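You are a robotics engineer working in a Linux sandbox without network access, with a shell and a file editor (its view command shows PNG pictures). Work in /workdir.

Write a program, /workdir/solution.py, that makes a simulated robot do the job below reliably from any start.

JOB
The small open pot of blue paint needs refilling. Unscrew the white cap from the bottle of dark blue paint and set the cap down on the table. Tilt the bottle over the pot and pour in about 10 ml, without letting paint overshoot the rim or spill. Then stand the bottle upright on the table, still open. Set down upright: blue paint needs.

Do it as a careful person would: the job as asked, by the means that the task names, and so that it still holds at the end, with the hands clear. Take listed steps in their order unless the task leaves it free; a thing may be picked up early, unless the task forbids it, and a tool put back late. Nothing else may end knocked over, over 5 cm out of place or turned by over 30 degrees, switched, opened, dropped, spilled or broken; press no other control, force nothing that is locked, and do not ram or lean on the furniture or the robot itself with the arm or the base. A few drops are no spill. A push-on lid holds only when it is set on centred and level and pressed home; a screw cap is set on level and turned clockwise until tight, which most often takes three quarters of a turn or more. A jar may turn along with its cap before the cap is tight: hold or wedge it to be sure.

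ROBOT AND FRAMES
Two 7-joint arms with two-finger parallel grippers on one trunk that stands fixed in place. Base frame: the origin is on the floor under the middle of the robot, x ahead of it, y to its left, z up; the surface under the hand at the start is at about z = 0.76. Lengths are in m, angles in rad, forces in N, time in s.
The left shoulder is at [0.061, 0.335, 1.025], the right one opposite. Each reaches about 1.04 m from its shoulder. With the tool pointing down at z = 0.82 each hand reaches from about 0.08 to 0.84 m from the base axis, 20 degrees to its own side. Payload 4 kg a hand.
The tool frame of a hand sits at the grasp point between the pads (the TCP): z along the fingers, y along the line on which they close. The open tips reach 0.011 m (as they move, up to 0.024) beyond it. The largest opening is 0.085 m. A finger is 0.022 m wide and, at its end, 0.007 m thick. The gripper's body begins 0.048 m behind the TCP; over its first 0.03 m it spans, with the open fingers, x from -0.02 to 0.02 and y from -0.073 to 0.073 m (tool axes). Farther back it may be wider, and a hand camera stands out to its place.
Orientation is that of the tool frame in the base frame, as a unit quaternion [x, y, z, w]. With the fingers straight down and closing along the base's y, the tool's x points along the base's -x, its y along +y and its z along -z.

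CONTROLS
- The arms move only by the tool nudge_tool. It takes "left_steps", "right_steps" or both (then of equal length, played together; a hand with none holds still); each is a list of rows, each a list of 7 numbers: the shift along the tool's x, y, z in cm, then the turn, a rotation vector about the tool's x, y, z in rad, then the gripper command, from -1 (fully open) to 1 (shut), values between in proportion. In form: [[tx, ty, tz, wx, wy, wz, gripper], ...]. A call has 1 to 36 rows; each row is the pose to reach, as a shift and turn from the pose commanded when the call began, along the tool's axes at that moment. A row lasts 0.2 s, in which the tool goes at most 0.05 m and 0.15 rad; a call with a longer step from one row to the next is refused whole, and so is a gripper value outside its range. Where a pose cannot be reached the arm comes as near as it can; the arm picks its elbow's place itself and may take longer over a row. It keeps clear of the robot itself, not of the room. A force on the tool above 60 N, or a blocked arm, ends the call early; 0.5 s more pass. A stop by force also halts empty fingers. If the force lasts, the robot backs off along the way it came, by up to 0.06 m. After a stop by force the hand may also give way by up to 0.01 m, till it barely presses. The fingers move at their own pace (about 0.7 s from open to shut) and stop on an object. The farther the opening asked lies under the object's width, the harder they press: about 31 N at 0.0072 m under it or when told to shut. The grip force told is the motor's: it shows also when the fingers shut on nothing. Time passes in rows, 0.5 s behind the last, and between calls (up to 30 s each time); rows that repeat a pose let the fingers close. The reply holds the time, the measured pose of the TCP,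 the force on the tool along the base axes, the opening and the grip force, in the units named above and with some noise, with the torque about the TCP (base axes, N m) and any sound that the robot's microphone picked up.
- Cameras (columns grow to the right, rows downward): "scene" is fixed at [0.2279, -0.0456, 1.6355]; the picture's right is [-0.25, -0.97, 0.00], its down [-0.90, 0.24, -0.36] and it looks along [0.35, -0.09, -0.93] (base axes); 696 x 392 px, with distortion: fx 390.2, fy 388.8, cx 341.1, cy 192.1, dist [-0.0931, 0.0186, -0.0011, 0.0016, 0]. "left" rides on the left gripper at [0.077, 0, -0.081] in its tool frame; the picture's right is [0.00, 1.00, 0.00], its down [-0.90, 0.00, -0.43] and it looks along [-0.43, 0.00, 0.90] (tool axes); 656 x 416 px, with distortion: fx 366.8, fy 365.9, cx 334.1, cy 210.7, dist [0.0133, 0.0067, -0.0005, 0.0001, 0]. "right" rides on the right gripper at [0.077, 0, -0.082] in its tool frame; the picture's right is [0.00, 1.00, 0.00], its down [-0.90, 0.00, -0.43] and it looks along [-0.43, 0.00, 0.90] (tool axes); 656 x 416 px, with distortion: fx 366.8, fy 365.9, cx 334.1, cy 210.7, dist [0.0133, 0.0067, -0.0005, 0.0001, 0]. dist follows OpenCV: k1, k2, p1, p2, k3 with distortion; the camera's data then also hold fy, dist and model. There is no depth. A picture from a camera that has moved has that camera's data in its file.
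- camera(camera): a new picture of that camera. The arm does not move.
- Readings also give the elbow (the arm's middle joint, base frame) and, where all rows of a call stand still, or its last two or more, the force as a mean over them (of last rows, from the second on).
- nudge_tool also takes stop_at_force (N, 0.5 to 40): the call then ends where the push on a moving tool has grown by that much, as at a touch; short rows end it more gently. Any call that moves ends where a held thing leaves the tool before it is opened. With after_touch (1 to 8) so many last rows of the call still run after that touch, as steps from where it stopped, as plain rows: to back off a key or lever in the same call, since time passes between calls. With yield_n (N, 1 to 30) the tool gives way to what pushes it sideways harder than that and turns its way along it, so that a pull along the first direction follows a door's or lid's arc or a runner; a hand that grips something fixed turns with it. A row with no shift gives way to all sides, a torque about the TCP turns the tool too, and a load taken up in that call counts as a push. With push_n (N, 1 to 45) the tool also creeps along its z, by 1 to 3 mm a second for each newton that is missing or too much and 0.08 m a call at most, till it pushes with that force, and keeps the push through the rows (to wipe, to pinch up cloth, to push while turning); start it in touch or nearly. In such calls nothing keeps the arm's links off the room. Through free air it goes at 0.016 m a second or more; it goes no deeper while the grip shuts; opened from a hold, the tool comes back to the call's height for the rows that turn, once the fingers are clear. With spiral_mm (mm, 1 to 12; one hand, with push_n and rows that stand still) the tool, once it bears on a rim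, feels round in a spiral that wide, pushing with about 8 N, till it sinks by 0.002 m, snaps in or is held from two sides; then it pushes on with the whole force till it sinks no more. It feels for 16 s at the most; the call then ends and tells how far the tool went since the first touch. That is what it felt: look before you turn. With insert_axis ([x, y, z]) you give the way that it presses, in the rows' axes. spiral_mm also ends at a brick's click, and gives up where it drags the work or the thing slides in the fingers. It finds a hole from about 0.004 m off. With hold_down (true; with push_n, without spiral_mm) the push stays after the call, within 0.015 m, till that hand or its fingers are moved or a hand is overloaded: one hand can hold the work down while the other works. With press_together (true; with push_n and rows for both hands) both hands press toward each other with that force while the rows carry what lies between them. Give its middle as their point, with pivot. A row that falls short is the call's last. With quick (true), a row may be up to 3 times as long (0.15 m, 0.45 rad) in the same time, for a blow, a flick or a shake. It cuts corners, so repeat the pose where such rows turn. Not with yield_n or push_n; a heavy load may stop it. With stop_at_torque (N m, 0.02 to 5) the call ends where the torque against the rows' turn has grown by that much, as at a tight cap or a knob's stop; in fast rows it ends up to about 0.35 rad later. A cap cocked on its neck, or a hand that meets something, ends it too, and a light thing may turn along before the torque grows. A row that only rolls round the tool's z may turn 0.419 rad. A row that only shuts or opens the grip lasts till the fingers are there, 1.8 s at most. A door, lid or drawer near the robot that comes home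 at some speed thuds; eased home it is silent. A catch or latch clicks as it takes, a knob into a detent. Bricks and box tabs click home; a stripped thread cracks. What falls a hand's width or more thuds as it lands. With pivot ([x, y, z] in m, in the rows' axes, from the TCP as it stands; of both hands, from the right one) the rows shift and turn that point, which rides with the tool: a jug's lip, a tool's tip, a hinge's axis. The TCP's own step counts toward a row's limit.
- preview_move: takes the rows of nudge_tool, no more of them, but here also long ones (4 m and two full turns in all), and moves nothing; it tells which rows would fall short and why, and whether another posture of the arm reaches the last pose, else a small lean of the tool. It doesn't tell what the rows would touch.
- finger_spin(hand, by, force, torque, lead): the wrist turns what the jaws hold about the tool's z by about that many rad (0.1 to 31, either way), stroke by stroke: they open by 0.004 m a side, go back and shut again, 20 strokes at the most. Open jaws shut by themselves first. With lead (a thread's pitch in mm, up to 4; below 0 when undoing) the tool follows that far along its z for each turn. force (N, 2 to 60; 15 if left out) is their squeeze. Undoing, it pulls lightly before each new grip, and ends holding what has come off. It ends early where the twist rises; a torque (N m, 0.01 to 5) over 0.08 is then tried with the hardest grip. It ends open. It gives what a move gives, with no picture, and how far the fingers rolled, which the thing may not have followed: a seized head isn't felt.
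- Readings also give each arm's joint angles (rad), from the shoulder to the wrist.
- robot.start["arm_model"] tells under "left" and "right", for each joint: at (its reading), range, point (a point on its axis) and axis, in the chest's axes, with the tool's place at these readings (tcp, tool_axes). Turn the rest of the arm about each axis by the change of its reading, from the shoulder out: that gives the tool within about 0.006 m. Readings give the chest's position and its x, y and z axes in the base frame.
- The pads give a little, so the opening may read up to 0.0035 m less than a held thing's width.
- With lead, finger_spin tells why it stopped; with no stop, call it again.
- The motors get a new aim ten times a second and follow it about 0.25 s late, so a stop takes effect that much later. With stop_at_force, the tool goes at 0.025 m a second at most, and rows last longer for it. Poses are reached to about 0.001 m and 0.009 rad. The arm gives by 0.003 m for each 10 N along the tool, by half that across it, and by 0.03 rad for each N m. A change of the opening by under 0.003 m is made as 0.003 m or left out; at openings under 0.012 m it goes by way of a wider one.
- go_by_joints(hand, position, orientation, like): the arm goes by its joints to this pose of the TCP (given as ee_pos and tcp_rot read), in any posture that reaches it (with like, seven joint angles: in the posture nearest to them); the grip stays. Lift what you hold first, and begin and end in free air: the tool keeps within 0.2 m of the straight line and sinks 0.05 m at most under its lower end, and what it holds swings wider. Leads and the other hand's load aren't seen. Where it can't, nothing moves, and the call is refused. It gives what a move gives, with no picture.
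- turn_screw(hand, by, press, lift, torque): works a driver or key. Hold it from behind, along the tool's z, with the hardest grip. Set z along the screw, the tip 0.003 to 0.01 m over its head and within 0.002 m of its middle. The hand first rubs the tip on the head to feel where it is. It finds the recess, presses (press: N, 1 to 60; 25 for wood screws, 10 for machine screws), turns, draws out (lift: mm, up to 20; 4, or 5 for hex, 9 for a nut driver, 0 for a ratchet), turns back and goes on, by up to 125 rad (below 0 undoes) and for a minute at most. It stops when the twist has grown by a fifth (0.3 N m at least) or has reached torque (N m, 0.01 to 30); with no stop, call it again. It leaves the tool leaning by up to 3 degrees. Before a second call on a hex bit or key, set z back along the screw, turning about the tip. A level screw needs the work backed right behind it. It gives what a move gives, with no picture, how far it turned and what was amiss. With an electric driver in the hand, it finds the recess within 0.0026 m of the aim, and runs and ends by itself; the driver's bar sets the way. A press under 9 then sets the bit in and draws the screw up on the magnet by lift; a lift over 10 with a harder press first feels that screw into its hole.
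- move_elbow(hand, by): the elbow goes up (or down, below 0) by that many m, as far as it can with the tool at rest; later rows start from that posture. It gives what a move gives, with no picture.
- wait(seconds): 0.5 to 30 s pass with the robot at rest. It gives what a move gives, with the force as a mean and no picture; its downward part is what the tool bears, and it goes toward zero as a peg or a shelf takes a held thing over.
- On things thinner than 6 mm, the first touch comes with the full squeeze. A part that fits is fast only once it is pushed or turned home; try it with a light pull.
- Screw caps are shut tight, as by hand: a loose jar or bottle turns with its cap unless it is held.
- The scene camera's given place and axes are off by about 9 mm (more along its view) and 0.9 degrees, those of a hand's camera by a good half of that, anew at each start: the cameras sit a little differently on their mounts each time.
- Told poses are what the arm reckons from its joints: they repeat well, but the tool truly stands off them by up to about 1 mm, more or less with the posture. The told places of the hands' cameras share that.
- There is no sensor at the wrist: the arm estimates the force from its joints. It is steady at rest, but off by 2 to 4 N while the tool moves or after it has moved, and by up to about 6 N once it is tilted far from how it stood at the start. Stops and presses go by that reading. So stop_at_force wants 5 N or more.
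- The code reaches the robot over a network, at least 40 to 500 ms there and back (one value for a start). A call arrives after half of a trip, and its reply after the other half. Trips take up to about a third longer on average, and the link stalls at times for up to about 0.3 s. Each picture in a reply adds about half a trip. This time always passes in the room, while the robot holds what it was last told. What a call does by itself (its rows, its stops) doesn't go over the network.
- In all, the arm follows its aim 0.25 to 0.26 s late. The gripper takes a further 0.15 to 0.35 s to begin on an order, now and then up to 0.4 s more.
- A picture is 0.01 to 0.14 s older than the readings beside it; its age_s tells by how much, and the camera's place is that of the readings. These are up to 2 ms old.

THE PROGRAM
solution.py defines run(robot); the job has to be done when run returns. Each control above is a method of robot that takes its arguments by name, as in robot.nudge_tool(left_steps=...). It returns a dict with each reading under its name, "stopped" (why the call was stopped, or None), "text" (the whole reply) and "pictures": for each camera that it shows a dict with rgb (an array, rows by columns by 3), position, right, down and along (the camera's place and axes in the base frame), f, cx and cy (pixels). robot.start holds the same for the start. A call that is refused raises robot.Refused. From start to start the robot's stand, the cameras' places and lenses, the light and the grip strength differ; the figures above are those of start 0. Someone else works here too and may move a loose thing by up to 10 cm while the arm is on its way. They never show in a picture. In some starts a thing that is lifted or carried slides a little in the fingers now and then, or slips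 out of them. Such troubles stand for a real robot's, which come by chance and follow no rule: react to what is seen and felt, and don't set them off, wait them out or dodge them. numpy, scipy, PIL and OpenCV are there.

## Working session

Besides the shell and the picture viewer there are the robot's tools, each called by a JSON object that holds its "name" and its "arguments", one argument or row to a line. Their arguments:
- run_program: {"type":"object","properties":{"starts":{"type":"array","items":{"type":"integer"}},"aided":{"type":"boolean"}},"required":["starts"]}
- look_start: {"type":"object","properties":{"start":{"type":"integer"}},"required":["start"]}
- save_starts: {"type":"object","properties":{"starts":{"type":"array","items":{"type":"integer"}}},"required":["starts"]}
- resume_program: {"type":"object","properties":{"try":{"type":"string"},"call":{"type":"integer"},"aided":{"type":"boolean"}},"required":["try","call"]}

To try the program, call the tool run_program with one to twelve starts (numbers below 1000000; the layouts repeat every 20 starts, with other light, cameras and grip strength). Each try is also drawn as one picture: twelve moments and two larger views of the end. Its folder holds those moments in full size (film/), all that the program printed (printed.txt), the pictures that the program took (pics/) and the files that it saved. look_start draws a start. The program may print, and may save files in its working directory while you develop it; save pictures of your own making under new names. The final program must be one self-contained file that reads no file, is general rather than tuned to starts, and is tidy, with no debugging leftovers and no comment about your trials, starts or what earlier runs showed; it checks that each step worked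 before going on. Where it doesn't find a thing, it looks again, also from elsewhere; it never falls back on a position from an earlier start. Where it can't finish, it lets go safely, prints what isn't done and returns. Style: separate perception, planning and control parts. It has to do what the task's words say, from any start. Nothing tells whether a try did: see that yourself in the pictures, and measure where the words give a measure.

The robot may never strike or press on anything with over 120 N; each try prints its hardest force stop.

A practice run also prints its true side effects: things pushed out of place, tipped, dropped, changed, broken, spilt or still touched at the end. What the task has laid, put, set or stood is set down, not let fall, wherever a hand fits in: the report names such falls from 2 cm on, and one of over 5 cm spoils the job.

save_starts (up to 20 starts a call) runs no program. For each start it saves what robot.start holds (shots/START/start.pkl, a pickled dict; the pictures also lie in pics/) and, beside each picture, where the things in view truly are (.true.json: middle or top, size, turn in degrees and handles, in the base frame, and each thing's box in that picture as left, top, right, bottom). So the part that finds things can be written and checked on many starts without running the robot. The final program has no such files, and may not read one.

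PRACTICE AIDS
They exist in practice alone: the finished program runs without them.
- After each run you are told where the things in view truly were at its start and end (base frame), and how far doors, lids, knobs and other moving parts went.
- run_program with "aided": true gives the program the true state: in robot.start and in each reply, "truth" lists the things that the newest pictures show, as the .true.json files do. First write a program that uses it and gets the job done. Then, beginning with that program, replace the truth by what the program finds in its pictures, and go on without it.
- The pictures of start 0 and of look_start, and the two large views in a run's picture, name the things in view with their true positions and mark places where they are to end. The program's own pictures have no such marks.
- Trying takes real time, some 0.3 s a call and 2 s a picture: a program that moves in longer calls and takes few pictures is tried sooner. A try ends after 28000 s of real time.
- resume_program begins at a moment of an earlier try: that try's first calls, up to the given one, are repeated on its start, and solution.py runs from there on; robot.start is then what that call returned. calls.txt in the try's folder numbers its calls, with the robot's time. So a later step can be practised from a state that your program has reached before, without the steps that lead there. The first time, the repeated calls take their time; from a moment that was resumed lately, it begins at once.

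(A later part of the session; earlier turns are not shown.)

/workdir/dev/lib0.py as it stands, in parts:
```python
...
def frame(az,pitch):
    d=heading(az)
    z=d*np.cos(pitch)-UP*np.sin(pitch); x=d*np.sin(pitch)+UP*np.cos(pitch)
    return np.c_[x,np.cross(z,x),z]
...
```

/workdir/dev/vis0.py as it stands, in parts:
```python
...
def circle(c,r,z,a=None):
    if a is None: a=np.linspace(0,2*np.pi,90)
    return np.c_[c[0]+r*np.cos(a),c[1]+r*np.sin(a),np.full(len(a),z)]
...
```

View /workdir/pics/z.png

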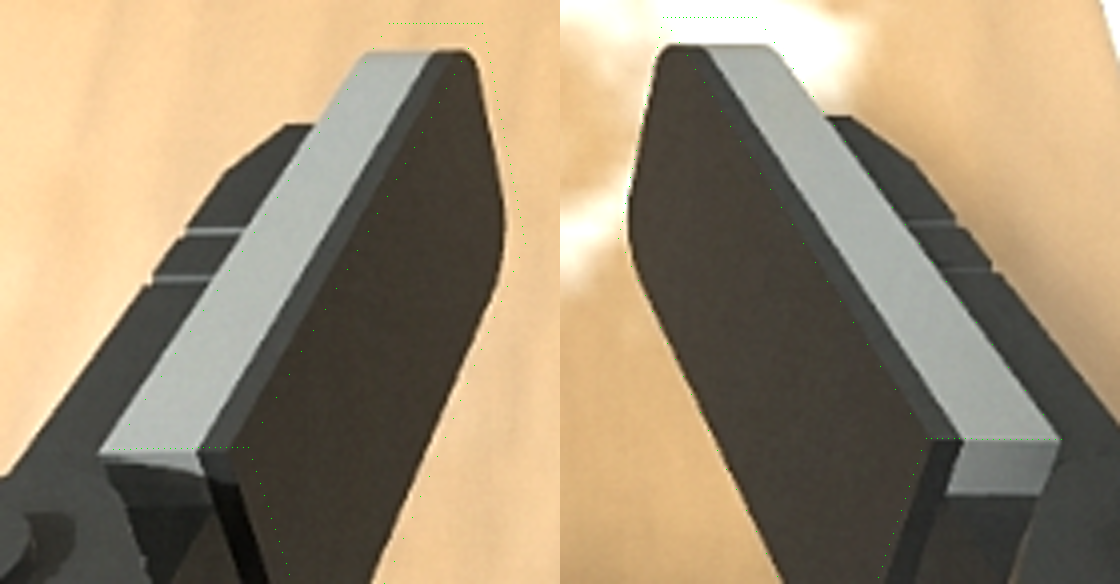

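```bash
cd /workdir/dev; cat > p0_head.py <<'E'
"""Refill the small pot of blue paint from the bottle of dark blue paint.

The left hand takes the bottle from the side and keeps it throughout. The right hand unscrews
the cap, sets it down, and then holds its camera on the pot, so that the pour can be dosed by
the rise of the paint. Lengths are in m, angles in rad and volumes in ml.
"""
import itertools
from collections import namedtuple

import cv2
import numpy as np
from scipy.optimize import least_squares
from scipy.spatial.transform import Rotation

UP = np.array([0.0, 0.0, 1.0])
TABLE_Z = 0.76

# The robot.
SHOULDER = {"left": np.array([0.061, 0.335, 1.025]), "right": np.array([0.061, -0.335, 1.025])}
CAMERA_PLACE = np.array([0.077, 0.0, -0.081])   # in the tool frame
CAMERA_SQUINT = np.radians(25.5)                # between the camera's axis and the fingers
FULL_OPENING = 0.085
WRIST_BEHIND = 0.31                             # from the TCP to the wrist's bend
SHUT_TIP_REACH = 0.024                          # of nearly shut fingers beyond the TCP

# The things, with heights counted from their own foot.
BOTTLE_RADIUS, BOTTLE_HEIGHT, NECK_RADIUS = 0.017, 0.100, 0.008
CAP_RADIUS, CAP_HEIGHT, CAP_SEAT = 0.0113, 0.015, 0.088
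POT_RADIUS, POT_BORE, POT_HEIGHT = 0.024, 0.0226, 0.028

DOSE = 10.0


# ------------------------------------------------------------------------------ geometry

class Pose(namedtuple("Pose", "at axes")):
    """A frame: its origin, and its axes as the columns of a matrix."""

    def place(self, points):
        return self.at + np.asarray(points) @ self.axes.T

    def local(self, points):
        return (np.asarray(points) - self.at) @ self.axes

    def carry(self, other):
        return Pose(self.place(other.at), self.axes @ other.axes)

    def inverse(self):
        return Pose(-self.at @ self.axes, self.axes.T)

    def shifted(self, by):
        return Pose(self.at + by, self.axes)

    def gap_to(self, other):
        """The distance and the angle between the two frames."""
        return norm(other.at - self.at), norm(turn_between(self.axes, other.axes))

    def toward(self, other, part):
        return Pose(self.at + part * (other.at - self.at),
                    turn(part * turn_between(self.axes, other.axes)) @ self.axes)


def norm(vectors):
    return np.linalg.norm(vectors, axis=-1)


def turn(rotation_vector):
    return Rotation.from_rotvec(rotation_vector).as_matrix()


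def turn_between(first, second):
    return Rotation.from_matrix(second @ first.T).as_rotvec()


def heading(azimuth):
    return np.stack([np.cos(azimuth), np.sin(azimuth), np.zeros_like(azimuth)], axis=-1)


def bearing(vector):
    return float(np.arctan2(vector[1], vector[0]))


def on_table(xy):
    return np.array([xy[0], xy[1], TABLE_Z])


def standing(xy):
    return Pose(on_table(xy), np.eye(3))


def paint_radius(level):
    """The radius of the paint's surface in the slightly tapered pot."""
    return POT_BORE - 0.095 * (POT_HEIGHT - level)


def paint_between(low, high):
    return 1e6 * np.pi * paint_radius((low + high) / 2) ** 2 * (high - low)


E
cat > p1_see.py <<'E'
# ---------------------------------------------------------------------------- perception

class View:
    """A picture with its camera model and its colours sorted into wood, pale and blue."""

    def __init__(self, picture, mount_error=np.zeros(3)):
        axes = np.column_stack([picture["right"], picture["down"], picture["along"]])
        self.camera = Pose(np.asarray(picture["position"]) + axes @ mount_error, axes)
        self.focal = np.array([picture["f"], picture.get("fy", picture["f"])])
        self.centre = np.array([picture["cx"], picture["cy"]])
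        self.dist = np.asarray(picture.get("dist", np.zeros(5)), float)
        self.size = np.array(picture["rgb"].shape[1::-1])

        self.log = np.log(cv2.GaussianBlur(picture["rgb"].astype(np.float32), (0, 0), 0.8) + 6)
        red, green, blue = cv2.split(self.log)
        warm = blue - red < -0.3
        wood = np.median(self.log[warm], axis=0) if warm.mean() > 0.02 else np.array([5, 4.8, 4.48])
        # Measured against the table's wood, so that a colour cast drops out: 0 on wood,
        # about 0.5 on white or grey, about 0.85 on the paint.
        self.blueness = blue - red - np.float32(wood[2] - wood[0])
        greenness = green - red - (wood[1] - wood[0])
        light = green - wood[1]
        self.wood = (abs(self.blueness) < 0.14) & (abs(greenness) < 0.1) & (light > -0.9)
        self.pale = (self.blueness > 0.15) & (self.blueness < 0.7) & (light > -0.45)
        self.blue = ((self.blueness > 0.66) & (self.blueness < 1.4) & (light > -1.4)
                     & (light < 0.25) & (abs(greenness / (abs(self.blueness) + 1e-6) - 0.46) < 0.16))

    def project(self, points):
        local = self.camera.local(points)
        x, y = np.moveaxis(local[..., :2] / np.maximum(local[..., 2:], 1e-3), -1, 0)
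        k1, k2, p1, p2, k3 = self.dist
        r2 = np.minimum(x * x + y * y, 2.0)
        gain = 1 + r2 * (k1 + r2 * (k2 + r2 * k3))
        bent = [x * gain + 2 * p1 * x * y + p2 * (r2 + 2 * x * x),
                y * gain + p1 * (r2 + 2 * y * y) + 2 * p2 * x * y]
        return np.stack(bent, axis=-1) * self.focal + self.centre

    def rays(self, pixels):
        flat = (np.reshape(pixels, (-1, 1, 2)) - self.centre) / self.focal
        flat = cv2.undistortPoints(flat, np.eye(3), self.dist).reshape(-1, 2)
        return np.column_stack([flat, np.ones(len(flat))]) @ self.camera.axes.T

    def at_height(self, rays, height):
        """Where the rays pass that height over the table, as x and y."""
        eye = self.camera.at
        return eye[:2] + rays[:, :2] * (TABLE_Z + height - eye[2]) / np.minimum(rays[:, 2:], -1e-3)

    def shows(self, pixels):
        return np.all((pixels > 1) & (pixels < self.size - 2), axis=-1)

    @staticmethod
    def sample(image, pixels):
        """Reads the image at an array of pixels of shape (m, n, 2)."""
        return cv2.remap(np.asarray(image, np.float32), pixels.astype(np.float32), None,
                         cv2.INTER_LINEAR, borderMode=cv2.BORDER_REPLICATE)

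    def blobs(self, mask, least_area):
        """The middles and areas of the mask's patches, the largest first."""
        _, _, stats, middles = cv2.connectedComponentsWithStats(mask.astype(np.uint8))
        patches = sorted(zip(middles[1:], stats[1:, cv2.CC_STAT_AREA]), key=lambda p: -p[1])
        return [patch for patch in patches if patch[1] >= least_area][:12]


class Lathe(namedtuple("Lathe", "profile rings")):
    """A round solid: its profile as (height, radius) and its edges as (height, radius, side).

    The side is 1 for the half of an edge that faces the eye, -1 for the other, 0 for both.
    """

    def outline(self, eye):
        """The visible edges in the solid's own frame, as points and tangents."""
        azimuth, away = bearing(eye), max(norm(eye[:2]), 1e-6)
        points, tangents = [], []
        for (low, first), (high, last) in zip(self.profile, self.profile[1:]):
            slope = (last - first) / (high - low)
            for height in np.arange(low + 0.0007, high, 0.0016):
                radius = first + slope * (height - low)
                cosine = (radius - slope * (height - eye[2])) / away
                for side in (1, -1) if abs(cosine) < 0.95 else ():
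                    out = heading(azimuth + side * np.arccos(cosine))
                    points.append(radius * out + height * UP)
                    tangents.append(slope * out + UP)
        for height, radius, side in self.rings:
            for angle in np.radians(np.arange(6, 360, 12)):
                if side * np.cos(angle) >= 0:
                    points.append(radius * heading(azimuth + angle) + height * UP)
                    tangents.append(heading(azimuth + angle + np.pi / 2))
        return np.array(points), np.array(tangents)


class OpenFingers:
    """The edges of the fully open pads that the hand's own camera sees, in the tool frame."""
    EDGES = np.array([[[6, 42.5, 11], [-6, 42.5, 11]], [[-11, 42.5, 5], [-11, 42.5, -12]],
                      [[11, 44.0, 6], [11, 44.0, -22]], [[11, 50.0, 6], [11, 50.0, -22]],
                      [[10.5, 43.5, 9.3], [10.5, 48.5, 9.3]]]) / 1000

    def outline(self, eye):
        edges = np.concatenate([self.EDGES, self.EDGES * [1, -1, 1]])
        points = np.linspace(edges[:, 0], edges[:, 1], 8)
        along = edges[:, 1] - edges[:, 0]
        tangents = np.broadcast_to(along / norm(along)[:, None], points.shape)
        return points.reshape(-1, 3), tangents.reshape(-1, 3)


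SHOULDER_PROFILE = [(0.072, BOTTLE_RADIUS), (0.077, 0.0155), (0.081, 0.0128)]
LABEL = (0.013, 0.060)
CAPPED_BOTTLE = Lathe(
    [(0.004, BOTTLE_RADIUS), *SHOULDER_PROFILE, (CAP_SEAT, CAP_RADIUS), (CAP_SEAT + 0.014, CAP_RADIUS)],
    [(LABEL[0], BOTTLE_RADIUS, 1), (LABEL[1], BOTTLE_RADIUS, 1), (CAP_SEAT, CAP_RADIUS, 1),
     (CAP_SEAT + CAP_HEIGHT, CAP_RADIUS - 0.0004, 0)])
OPEN_BOTTLE = Lathe(
    [(0.062, BOTTLE_RADIUS), *SHOULDER_PROFILE, (CAP_SEAT, NECK_RADIUS), (BOTTLE_HEIGHT, NECK_RADIUS)],
    [(LABEL[1], BOTTLE_RADIUS, 1), (BOTTLE_HEIGHT, NECK_RADIUS, -1),
     (BOTTLE_HEIGHT, NECK_RADIUS - 0.0012, 0)])
LOOSE_CAP = Lathe([(0.0, CAP_RADIUS), (0.014, CAP_RADIUS)],
                  [(0.0, CAP_RADIUS, 1), (CAP_HEIGHT, CAP_RADIUS - 0.0004, 0)])


def fit_edges(views, solid, pose_of, spans):
    """Finds the parameters, each within its span of zero, whose pose lays the solid's outline
    on the pictures' edges. Gives them with the share of the outline that lies on an edge."""
    spans = np.array(spans, float)
    count = 7 if len(spans) < 3 else 5
    grid = np.array(list(itertools.product(np.linspace(-1, 1, 2 * count + 1), repeat=len(spans))))
    best = np.zeros(len(spans))
    for _ in range(3):
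        pose, strengths = pose_of(best), []
        for view in views:
            points, tangents = solid.outline(pose.local(view.camera.at))
            pixels = view.project(pose.place(points))
            along = view.project(pose.place(points + 1e-4 * tangents)) - pixels
            across = along[:, ::-1] * [1, -1] / np.maximum(norm(along), 1e-9)[:, None]
            swings = np.array([10 * (view.project(pose_of(best + 0.1 * span).place(points)) - pixels)
                               for span in np.diag(spans)])
            reach = max(1.0, 0.6 * np.median(norm(swings), axis=1).max() / count) * across
            tried = pixels + np.tensordot(grid, swings, 1)
            step = norm(view.sample(view.log, tried + reach) - view.sample(view.log, tried - reach))
            strengths.append(step / (step + 0.25) * view.shows(tried))
        strength = np.concatenate(strengths, axis=1)
        winner = np.argmax(strength.mean(axis=1))
        best = best + grid[winner] * spans
        spans = spans * 1.5 / count
    return best, float(np.mean(strength[winner] > 0.3))


def measure_mount_error(picture, tool):
    """How far the camera sits off its told place, in its own axes, judged by the open fingers."""
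    view = View(picture)
    shift, support = fit_edges([view], OpenFingers(), lambda p: tool.shifted(view.camera.axes @ p),
                               [0.008] * 3)
    return -shift if support > 0.6 else None


def fit_standing(views, solid, xy, span):
    shift, support = fit_edges(views, solid, lambda p: standing(xy + p), [span] * 2)
    return xy + shift, support


def band_masks(view, pose, bands):
    """For a stack of (low, high, radius) bands seen from above, the pixels that show each."""
    canvas = np.zeros(view.size[::-1], np.uint8)
    ring = heading(np.linspace(0, 2 * np.pi, 24))
    for number, (low, high, radius) in enumerate(bands, 1):
        rims = np.concatenate([radius * ring + low * UP, radius * ring + high * UP])
        hull = cv2.convexHull(np.round(view.project(pose.place(rims))).astype(np.int32))
        cv2.fillConvexPoly(canvas, hull, number)
    return [canvas == number for number in range(1, len(bands) + 1)]


def share(colour, region):
    return float(colour[region].mean()) if region.sum() >= 15 else None


def bottle_likeness(view, xy):
    """How well the colours there are a blue shoulder under a white cap, over a pale label."""
    label, _, shoulder, cap = band_masks(view, standing(xy), [
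        (*LABEL, BOTTLE_RADIUS), (LABEL[1], 0.072, BOTTLE_RADIUS), (0.072, 0.078, 0.015),
        (0.084, CAP_SEAT + CAP_HEIGHT, CAP_RADIUS)])
    shares = [share(view.blue, shoulder), share(view.pale, cap)]
    if None in shares:
        return 0.0
    return min(*shares, 1 - (share(view.blue, label) or 0.0))


def find_bottle(view):
    """The capped bottle's place on the table as (xy, merit), or None."""
    found = []
    for middle, _ in view.blobs(view.blue, 60):
        guess = view.at_height(view.rays(middle), 0.074)[0]
        if not within_work_area(guess):
            continue
        guess += 0.008 * heading(bearing(guess - view.camera.at[:2]))[:2]
        xy, support = fit_standing([view], CAPPED_BOTTLE, guess, 0.018)
        likeness = bottle_likeness(view, xy)
        if support > 0.45 and likeness > 0.45:
            found.append((xy, support * likeness))
    return max(found, key=lambda f: f[1], default=None)


def within_work_area(xy):
    return 0.2 < xy[0] < 0.95 and abs(xy[1]) < 0.6


def blue_ends(view, lines):
    """Where the blue first ends along each line of pixels, as a part of its length, else nan."""
    values = cv2.GaussianBlur(view.sample(view.blueness, lines), (7, 1), 1.5)
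    inside = np.median(values[:, :4])
    steps = values.shape[1] - 1
    left = values < inside - 0.22
    first = np.argmax(left, axis=1)
    rows = np.arange(len(lines))
    before, after = values[rows, first - 1], values[rows, first]
    ends = (first - (inside - 0.22 - after) / np.maximum(before - after, 1e-6)) / steps
    return np.where(left.any(axis=1) & (first > 0), ends, np.nan)


Pot = namedtuple("Pot", "xy level merit")


def fit_pot(view, middle):
    """Fits the pot to the blue patch round that pixel, which is the paint's surface as far as
    the rim lets it be seen. Gives None if the patch has another shape."""
    guess = view.at_height(view.rays(middle), 0.02)[0]
    scale = view.focal[0] / norm(view.camera.at - on_table(guess))
    spokes = 0.038 * scale * heading(np.linspace(0, 2 * np.pi, 72, endpoint=False))[:, :2]
    ends = blue_ends(view, middle + spokes[:, None] * np.linspace(0, 1, 160)[:, None])
    rays = view.rays((middle + spokes * ends[:, None])[np.isfinite(ends)].reshape(-1, 2)) \
        if np.isfinite(ends).sum() > 40 else None
    if rays is None:
        return None

    def misses(p):
        xy, level = p[:2] / 1000, p[2] / 1000
        paint = norm(view.at_height(rays, level) - xy) - paint_radius(level)
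        rim = norm(view.at_height(rays, POT_HEIGHT) - xy) - POT_BORE
        return np.append(scale * np.maximum(paint, rim), 0.15 * (p[2] - 16))

    rough = least_squares(misses, np.append(1000 * guess, 16), loss="soft_l1", max_nfev=15)
    fit = least_squares(misses, rough.x, loss="cauchy", f_scale=0.7, max_nfev=15)
    merit = np.sum(abs(fit.fun[:-1]) < max(1.3, 0.0009 * scale)) / len(spokes)
    level = fit.x[2] / 1000
    return Pot(fit.x[:2] / 1000, level, merit) if merit > 0.6 and 0.003 < level < 0.03 else None


def find_pot(view):
    pots = []
    for middle, area in view.blobs(view.blue, 150):
        xy = view.at_height(view.rays(middle), 0.02)[0]
        true_area = area * (view.camera.local(on_table(xy))[2] / view.focal[0]) ** 2
        if within_work_area(xy) and 2e-4 < true_area < 2.2e-3:
            pots.append(fit_pot(view, middle))
    return max(filter(None, pots), key=lambda pot: pot.merit, default=None)


def read_level(view, xy):
    """The paint's height on the pot's far wall, or None where it doesn't show clearly."""
    far = heading(bearing(xy - view.camera.at[:2]) + np.radians(np.linspace(-50, 50, 41)))
    heights = np.linspace(0.006, POT_HEIGHT + 0.002, 120)
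    wall = on_table(xy) + far[:, None] * paint_radius(heights)[:, None] + heights[:, None] * UP
    levels = heights[0] + np.ptp(heights) * blue_ends(view, view.project(wall))
    if np.isfinite(levels).mean() < 0.6:
        return None
    agreeing = abs(levels - np.nanmedian(levels)) < 0.0007
    return float(levels[agreeing].mean()) if agreeing.mean() > 0.5 else None


def find_loose_cap(view, near, radius):
    """The place of a cap that stands on the table within that radius, or None."""
    found = []
    for middle, area in view.blobs(view.pale, 150):
        guess = view.at_height(view.rays(middle), 0.01)[0]
        true_area = area * (view.camera.local(on_table(guess))[2] / view.focal[0]) ** 2
        if norm(guess - near) < radius and 2.5e-4 < true_area < 1.1e-3:
            xy, support = fit_standing([view], LOOSE_CAP, guess, 0.008)
            body, = band_masks(view, standing(xy), [(0, CAP_HEIGHT, CAP_RADIUS)])
            if support > 0.5 and (share(view.pale, body) or 0) > 0.7:
                found.append((xy, support))
    return max(found, key=lambda f: f[1], default=(None,))[0]


def measure_grip(view, tool, grip):
    """The open bottle's pose in the holding tool's frame, searched round the given one.

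    Between the pads it can only shift in their plane and swing about their normal."""
    mouth = grip.place(BOTTLE_HEIGHT * UP)

    def slid(p):
        swing = turn([0, p[2], 0])
        return Pose(mouth + [p[0], 0, p[1]] + swing @ (grip.at - mouth), swing @ grip.axes)

    change, support = fit_edges([view], OPEN_BOTTLE, lambda p: tool.carry(slid(p)), [0.012, 0.012, 0.2])
    return slid(change), support


class TableMap:
    """Which parts of the table were seen to be bare wood."""
    CELL = 0.005

    def __init__(self):
        x, y = np.meshgrid(np.arange(0.15, 1.0, self.CELL), np.arange(-0.6, 0.7, self.CELL), indexing="ij")
        self.cells = np.stack([x, y, np.full_like(x, TABLE_Z)], axis=-1)
        self.bare = np.zeros(x.shape, bool)

    def add(self, view):
        pixels = view.project(self.cells)
        near = norm(self.cells - view.camera.at) < 0.65
        wood = (view.sample(view.wood, pixels) > 0.7) & view.shows(pixels) & near
        self.bare |= cv2.morphologyEx(wood.astype(np.uint8), cv2.MORPH_OPEN, np.ones((3, 3))) > 0

    def unknown(self):
        """The cells not seen to be bare, without small specks of paint."""
        return cv2.morphologyEx((~self.bare).astype(np.uint8), cv2.MORPH_OPEN, np.ones((3, 3))) > 0

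    def clutter(self):
        """The unknown cells behind the table's front edge."""
        return self.unknown() & (np.cumsum(self.bare, axis=0) > 0)

    def room(self):
        """Each cell's distance from the nearest one not known to be bare."""
        return self.CELL * cv2.distanceTransform((~self.unknown()).astype(np.uint8), cv2.DIST_L2, 5)


E
cat > ev.py <<'E'
import pickle,json,time,glob,os,sys
exec(open('/workdir/dev/p0_head.py').read()+open('/workdir/dev/p1_see.py').read())
np.set_printoptions(precision=1,suppress=True,linewidth=170)
def load(p): return pickle.load(open('/workdir/runs/'+p+'.pkl','rb'))
def tool(rd,h): return Pose(np.array(rd[h+'_ee_pos']),Rotation.from_quat(rd[h+'_tcp_rot']).as_matrix())
def start(i):
    s=pickle.load(open(f'/workdir/shots/{i}/start.pkl','rb')); T=json.load(open(f'/workdir/shots/{i}/pics/000_scene.true.json'))['things']
    g=lambda n:np.array([t for t in T if t['name']==n][0]['centre'][:2])
    return s,g('blue paint bottle'),g('blue paint pot')
def overlay(pic,view,solid,pose,size=None,sc=3,gain=1.3):
    P,_=solid.outline(pose.local(view.camera.at)); u=view.project(pose.place(P))
    m=(u.min(0)+u.max(0))/2; size=size or np.ptp(u,axis=0).max()*1.25
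    k=420/size; M=np.array([[k,0,210-k*m[0]],[0,k,210-k*m[1]]])
    im=cv2.warpAffine(np.clip(pic['rgb'][:,:,::-1]*gain,0,255).astype(np.uint8),M,(420,420),flags=cv2.INTER_CUBIC)
    for q in u*k+M[:,2]: cv2.circle(im,(int(round(q[0])),int(round(q[1]))),1,(0,255,0),-1)
    return im
def sheet(ims,cols=3):
    ims=list(ims)
    while len(ims)%cols: ims.append(ims[0]*0)
    cv2.imwrite('/workdir/pics/z.png',np.vstack([np.hstack(ims[i:i+cols]) for i in range(0,len(ims),cols)]))
E
cat > t7.py <<'E'
exec(open('ev.py').read())
for i in range(20):
    s,b,p=start(i); o='%2d'%i
    for h in ('left','right'):
        t=time.time(); m=measure_mount_error(s['pictures'][h],tool(s,h)); o+=' | %-17s'%(m*1000 if m is not None else m)
        for mm in (np.zeros(3),m if m is not None else np.zeros(3)):
            v=View(s['pictures'][h],mm); B=find_bottle(v); P=find_pot(v)
            o+=' B%-12s'%((B[0]-b)*1000 if B else '-')
        o+='%.2f'%B[1] if B else '    '
        o+=' P%-12s'%((P.xy-p)*1000 if P else '-')+('%4.1f %.2f'%(P.level*1000,P.merit) if P else ' '*9)
    print(o)
print(time.time()-t)
E
python3 t7.py
```

```text
 0 | [ 0.1  3.5 -3.8]  B[-6.2  2.5]  B[-3.1  1.2] 0.84 P[-3.1  3.1] 12.1 1.00 | [-1.4 -0.3  1.8]  B[-1.6 -0.2]  B[-1.7 -2.7] 0.91 P[ 0.  -1.8] 13.4 1.00
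 1 | [-1.9 -4.   2.8]  B[ 2.7 -1.3]  B[-2.1 -0.5] 0.81 P[-1.9  0.3] 14.4 0.85 | [ 0.8  1.5 -2.2]  B[ -2.9 -10.8] B[-0.5 -8. ] 0.89 P[ 0.4 -6.7] 14.0 1.00
 2 | [-1.6  1.7  4.8]  B[-6.   0.6]  B[-3.9 -0.2] 0.84 P[-4.5  1.6] 12.4 1.00 | [-0.1 -4.5 -4.9]  B-            B-                P[-3.4 -3.1] 12.6 1.00
 3 | [ 2.7 -3.1 -7. ]  B[5.1 1.6]    B[1.5 1.8]   0.80 P[2.3 3.9]   13.5 1.00 | [ 4.9  1.8 -3.5]  B[-3.6 -8.5]  B[-2.4 -2.1] 0.89 P[-2.2 -0.2] 12.6 0.99
 4 | [2.4 0.3 6.7]     B[ 0.4 -4.3]  B[-0.2 -0.4] 0.87 P[0.9 0.8]   14.1 0.92 | [-0.6  2.1 -0.8]  B[-5.6 -5.7]  B[-3.2 -5. ] 0.80 P[-1.1 -3. ] 12.9 0.93
 5 | [ 6.2  5.8 -1.6]  B[-9.4 -1.1]  B[-3.2  3.7] 0.85 P[-2.4  6. ] 11.3 1.00 | [ 2.1 -2.1 -3.8]  B[  0.8 -10.2] B[-1.8 -6.4] 0.86 P[ 1.1 -3.6] 12.2 0.94
 6 | [ 1.1 -1.9 -2.2]  B[ 1.3 -0.3]  B[-1.   0.3] 0.81 P[-0.3  1.4] 12.2 1.00 | [ 1.3  4.8 10.2]  B[ 176.9 -182.4] B[ 179.6 -183.2]0.26 P[ 2.4 -1.4] 12.3 0.96
 7 | [ 3.2 -0.3  5.4]  B[ 0.4 -7. ]  B[-0.4 -1. ] 0.82 P[-1.   0.1] 14.4 0.92 | [3.3 1.3 4. ]     B[-0.2 -7.2]  B[ 0.5 -6.1] 0.90 P[-0.1 -5.1] 13.9 1.00
 8 | [ 8.5 -3.8  1. ]  B[ 2.8 -9.7]  B[-1.  -0.2] 0.86 P[-2.2  0.4] 15.3 0.71 | [0.2 1.8 4.6]     B[-6.5  2.2]  B[-4.9 -0.2] 0.88 P[-2.9  0.6] 12.7 1.00
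 9 | [ 2.7 -4.7  1.2]  B[ 1.6 -5.9]  B[-3.4 -2. ] 0.80 P[-1.5 -2.5] 12.5 1.00 | [ 2.7  4.7 -0.8]  B[-2.3 -4.7]  B[2.5 0.1]   0.77 P[2.6 0.9]   12.3 0.94
10 | [-0.3 -0.6  4.9]  B[-2.2 -2.5]  B[-3.9 -1.4] 0.89 P[-3.9 -0.2] 14.3 0.94 | [ 0.5 -1.9  7.4]  B[1.6 4.6]    B[-0.4  1.8] 0.86 P[-1.4  2. ] 13.1 1.00
11 | [-4.5 -1.1 -8.6]  B[-1.7  9.4]  B[-3.7  1.6] 0.83 P[-4.9  3.5] 12.8 1.00 | [ 3.3 -1.   4.8]  B[-0.7 -8. ]  B[-2.1 -7.9] 0.86 P[ 0.1 -5.7] 12.7 0.94
12 | [-5.4 -0.1  0.3]  B[-1.5  5. ]  B[-1.8 -0.3] 0.84 P[-0.6  1.2] 14.3 0.90 | [-2.2 -1.9  1. ]  B[-0.3  5.9]  B[-2.9  2.4] 0.87 P[-3.2  2.4] 13.6 1.00
13 | [-1.6  3.2  5.6]  B[-2.7 -0.5]  B[ 0.7 -1. ] 0.85 P[ 2.6 -1. ] 13.4 1.00 | [ 0.8 -3.2 -8.8]  B[ 0.2 -3.8]  B[-3.   1.5] 0.88 P[-1.1  1.7] 13.1 1.00
14 | [-6.9  3.5 -1.1]  B[-5.3  9. ]  B[-2.1  0.1] 0.65 P-                     | [-1.9 -0.  -3.9]  B[ 1.5 -4.7]  B[ 1. -4.]   0.87 P[ 0.5 -2.5] 13.5 0.93
15 | [ 0.6 -0.5  4.5]  B[ 1.  -6.1]  B[ 0.1 -3.5] 0.85 P[-0.2 -3.5] 14.7 1.00 | [ 3.7  2.9 -5.3]  B[ -4.3 -11.6] B[-0.9 -4.3] 0.86 P[ 1.7 -2.3] 13.6 1.00
16 | [ 1.5 -0.  -5.1]  B[-2.5 -2. ]  B[-2.6 -2. ] 0.79 P[-2.3 -1.4] 13.9 0.96 | [7.  0.3 0.3]     B[-1.8 -7.4]  B[-1.4 -0.4] 0.85 P[-1.   0.1] 12.9 0.90
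17 | [ 0.1  2.2 -0.1]  B[-5.5  0.5]  B[-3.3  0.4] 0.85 P[-3.1  1.6] 12.2 1.00 | [-0.3  1.9  4.2]  B[ 169.4 -184.9] B[ 169.4 -186.5]0.30 P[-0.4  2.5] 13.6 0.99
18 | [-3.5 -1.5 10.1]  B[ 4.1 -3.1]  B[ 1.9 -2.8] 0.74 P[ 2.6 -2.7] 14.3 1.00 | [-3.8  0.3  5.4]  B-            B-                P[-1.6 -1.8] 12.4 1.00
19 | [ 0.3  6.1 -0.5]  B[-5.8  2.8]  B[1.1 2.1]   0.86 P[2.  4.3]   13.9 0.96 | [-0.8 -2.4  1.1]  B[3.3 2.9]    B[0.5 0.5]   0.87 P[1.8 1. ]   14.1 0.94
0.1947779655456543
```

```bash
cd /workdir/dev; cat > t8.py <<'E'
exec(open('ev.py').read())
s,b,p=start(0); M={h:measure_mount_error(s['pictures'][h],tool(s,h)) for h in('left','right')}
ims=[]
for n,h in (('002_start0/c','left'),('002_start0/e','left'),('003_start0/a','right')):
    pic,rd=load(n); v=View(pic,M[h]); xy,su=fit_standing([v],CAPPED_BOTTLE,b,0.012); print(n,(xy-b)*1000,su,bottle_likeness(v,xy)); ims.append(overlay(pic,v,CAPPED_BOTTLE,standing(xy)))
g0=Pose(np.array([0.489,-0.0005,0.802]),Rotation.from_quat([0.542,-0.542,0.454,0.454]).as_matrix()).inverse().carry(Pose(np.array([0.489,-0.001,0.762]),np.eye(3)))
for n in ('004_start0/a','005_start0/l50','005_start0/l71','005_start0/l89'):
    pic,rd=load(n); v=View(pic,M['left']); T=tool(rd,'left'); t=time.time(); g,su=measure_grip(v,T,g0); print(n,(g.place(0.1*UP)-g0.place(0.1*UP))*1000,np.degrees(turn_between(g0.axes,g.axes)),su,time.time()-t)
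    if n[-1] in 'a1': ims.append(overlay(pic,v,OPEN_BOTTLE,T.carry(g)))
pic,rd=load('004_start0/c'); v=View(pic,M['right']); xy=find_loose_cap(v,np.array([0.41,-0.08]),0.05); print(xy*1000); ims.append(overlay(pic,v,LOOSE_CAP,standing(xy)))
sheet(ims)
for i in range(0,25,2):
    pic,rd=load('006_start0/s%02d'%i); t=time.time(); v=View(pic,M['right']); P=find_pot(v); 
    if i==0: xy=P.xy; l0=read_level(v,xy)
    l=read_level(v,xy); print(i,(P.xy-p)*1000,'%.2f %.2f %.2f'%(P.level*1000,P.merit,l*1000),'%.1f ml'%paint_between(l0,l),'%.2fs'%(time.time()-t))
E
python3 t8.py
```

```text
002_start0/c [-0.9  1.9] 0.964824120603015 0.806574559313959
002_start0/e [-1.3  0.9] 0.7939698492462312 0.6743583706145514
003_start0/a [-1.2 -0.7] 0.8860103626943006 0.9722222222222222
004_start0/a [-0.2  0.  -0.6] [ 0.  -0.8  0. ] 0.9351851851851852 0.03058457374572754
005_start0/l50 [ 0.2  0.  -0.6] [ 0.  -0.1  0. ] 0.8055555555555556 0.029602766036987305
005_start0/l71 [ 0.   0.  -0.5] [ 0.  -0.4  0. ] 0.7962962962962963 0.028401851654052734
005_start0/l89 [-0.2  0.   8. ] [ 0.  -9.3  0. ] 0.5092592592592593 0.03395271301269531Traceback (most recent call last):
  File "/workdir/dev/t8.py", line 10, in <module>
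    pic,rd=load('004_start0/c'); v=View(pic,M['right']); xy=find_loose_cap(v,np.array([0.41,-0.08]),0.05); print(xy*1000); ims.append(overlay(pic,v,LOOSE_CAP,standing(xy)))
                                                                                                                 ~~^~~~~
TypeError: unsupported operand type(s) for *: 'NoneType' and 'int'
```

View /workdir/pics/z.png

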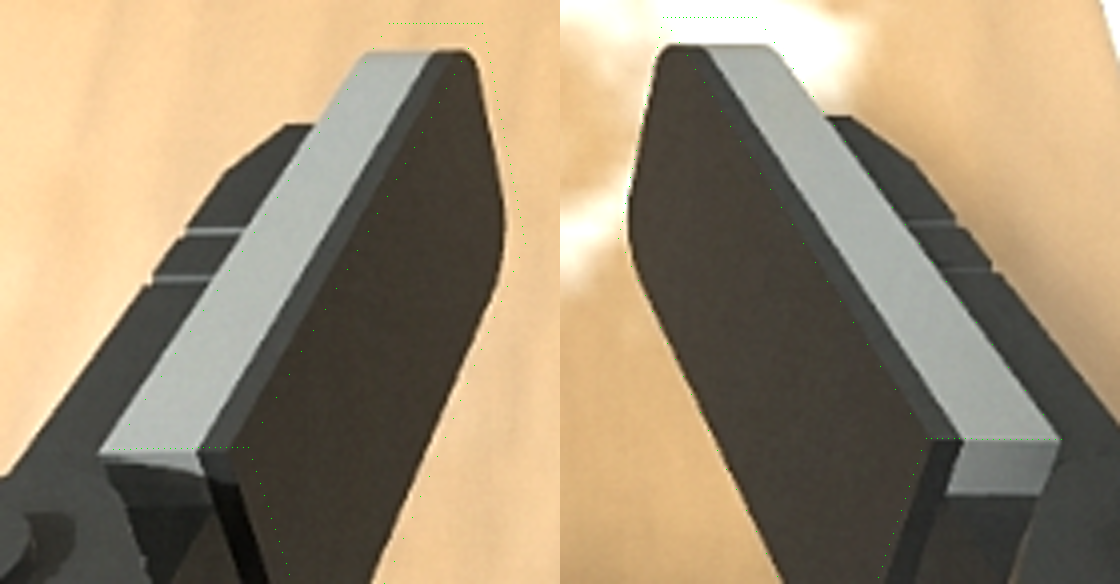

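```bash
cd /workdir/dev; cat > t9.py <<'E'
exec(open('ev.py').read())
ims=[]
for n in ('004_start0/c','005_start0/r00','005_start0/l89','002_start0/c'):
    pic,rd=load(n); v=View(pic); m=np.zeros_like(pic['rgb']); m[v.wood]=(0,90,160); m[v.pale]=(220,220,220); m[v.blue]=(255,0,0); ims.append(m)
sheet(ims,2); im=cv2.imread('../pics/z.png'); cv2.imwrite('../pics/z.png',cv2.resize(im,None,fx=0.7,fy=0.7))
E
python3 t9.py
```

```text
(no output)
```

View /workdir/pics/z.png

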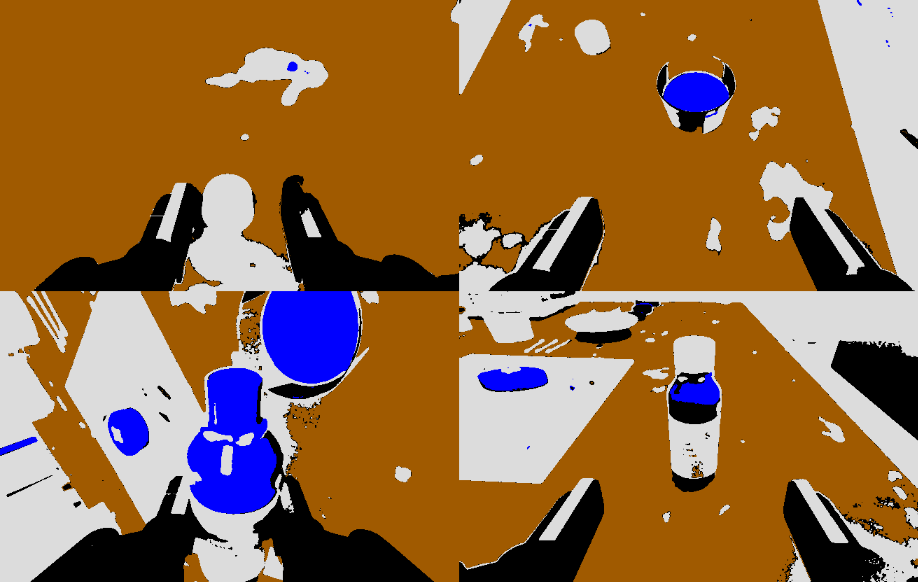

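```bash
cd /workdir/dev; python3 - <<'E'
s=open('p1_see.py').read()
a=s.index('def fit_edges'); b=s.index('def measure_mount_error')
s=s[:a]+'''def edge_strengths(view, solid, pose_of, middle, spans, grid):
    """For each grid point round the middle, how sharp an edge each outline point lies on."""
    pose = pose_of(middle)
    points, tangents = solid.outline(pose.local(view.camera.at))
    pixels = view.project(pose.place(points))
    along = view.project(pose.place(points + 1e-4 * tangents)) - pixels
    across = along[:, ::-1] * [1, -1] / np.maximum(norm(along), 1e-9)[:, None]
    swings = np.array([10 * (view.project(pose_of(middle + 0.1 * span).place(points)) - pixels)
                       for span in np.diag(spans)])
    stride = np.median(norm(swings), axis=1).max() * (grid[1, -1] - grid[0, -1])
    reach = max(1.0, 0.45 * stride) * across
    tried = pixels + np.tensordot(grid, swings, 1)
    step = norm(view.sample(view.log, tried + reach) - view.sample(view.log, tried - reach))
    return step / (step + 0.25) * view.shows(tried)


def fit_edges(views, solid, pose_of, spans):
    """Finds the parameters, each within its span of zero, whose pose lays the solid's outline
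    on the pictures' edges. Gives them with the share of the outline that lies on an edge."""
    spans = np.array(spans, float)

    def search(middle, scale, count):
        grid = np.array(list(itertools.product(np.linspace(-1, 1, count), repeat=len(spans))))
        strengths = np.concatenate([edge_strengths(view, solid, pose_of, middle, scale * spans, grid)
                                    for view in views], axis=1)
        order = np.argsort(-strengths.mean(axis=1))
        return middle + grid[order] * scale * spans, strengths[order[0]]

    seeds = [np.zeros(len(spans))]
    for seed in search(seeds[0], 1.0, 15)[0][:200]:
        if len(seeds) < 5 and all(abs((seed - other) / spans).max() > 0.2 for other in seeds):
            seeds.append(seed)
    fits = []
    for seed in seeds:
        for scale in (0.2, 0.05):
            ranked, strength = search(seed, scale, 9)
            seed = ranked[0]
        fits.append((strength.mean(), seed, float(np.mean(strength > 0.3))))
    return max(fits, key=lambda fit: fit[0])[1:]


'''+s[b:]
s=s.replace("""        self.blue = ((self""","""        self.white = self.pale & (self.blueness > 0.36) & (light > 0.05)
        self.blue = ((self""")
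s=s.replace("view.blobs(view.pale, 150)","view.blobs(view.white, 100)").replace("2.5e-4 < true_area < 1.1e-3","1.5e-4 < true_area < 1.1e-3")
s=s.replace("if support > 0.45 and likeness > 0.45:","if support > 0.6 and support * likeness > 0.45:")
open('p1_see.py','w').write(s)
E
python3 t8.py
```

```text
002_start0/c [-1.   1.9] 0.9597989949748744 0.8073438245112065
002_start0/e [-1.4  0.9] 0.7939698492462312 0.6737955346650999
003_start0/a [-1.2 -0.7] 0.8860103626943006 0.9721439749608763
004_start0/a [-0.1  0.  -0.8] [ 0.  -0.6  0. ] 0.9074074074074074 0.09971213340759277
005_start0/l50 [ 0.1  0.  -0.4] [ 0.  -0.4  0. ] 0.7962962962962963 0.09482526779174805
005_start0/l71 [ 0.   0.  -0.6] [ 0.  -0.1  0. ] 0.7870370370370371 0.10086655616760254
005_start0/l89 [-0.7  0.   7.2] [ 0.  -5.5  0. ] 0.5277777777777778 0.10118389129638672
[408.9 -84.6]
0 [0.1 0.6] 13.59 1.00 13.62 0.0 ml 0.03s
2 [0.1 0.6] 13.69 1.00 13.66 0.1 ml 0.03s
4 [0.1 0.6] 13.64 1.00 13.63 0.0 ml 0.03s
6 [0.  0.6] 13.67 1.00 13.62 0.0 ml 0.03s
8 [0.  0.7] 13.61 1.00 13.71 0.1 ml 0.02s
10 [0.1 0.6] 14.64 1.00 14.64 1.5 ml 0.03s
12 [0.1 0.6] 17.61 0.96 17.54 5.7 ml 0.03s
14 [0.  0.6] 20.06 1.00 20.06 9.4 ml 0.03s
16 [0.1 0.7] 20.05 1.00 20.05 9.4 ml 0.02s
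18 [0.1 0.7] 20.00 1.00 20.08 9.4 ml 0.02s
20 [0.  0.7] 20.04 1.00 20.05 9.4 ml 0.03s
22 [0.  0.6] 19.83 1.00 19.79 9.0 ml 0.03s
24 [-0.   0.7] 20.41 1.00 20.41 9.9 ml 0.02s
```

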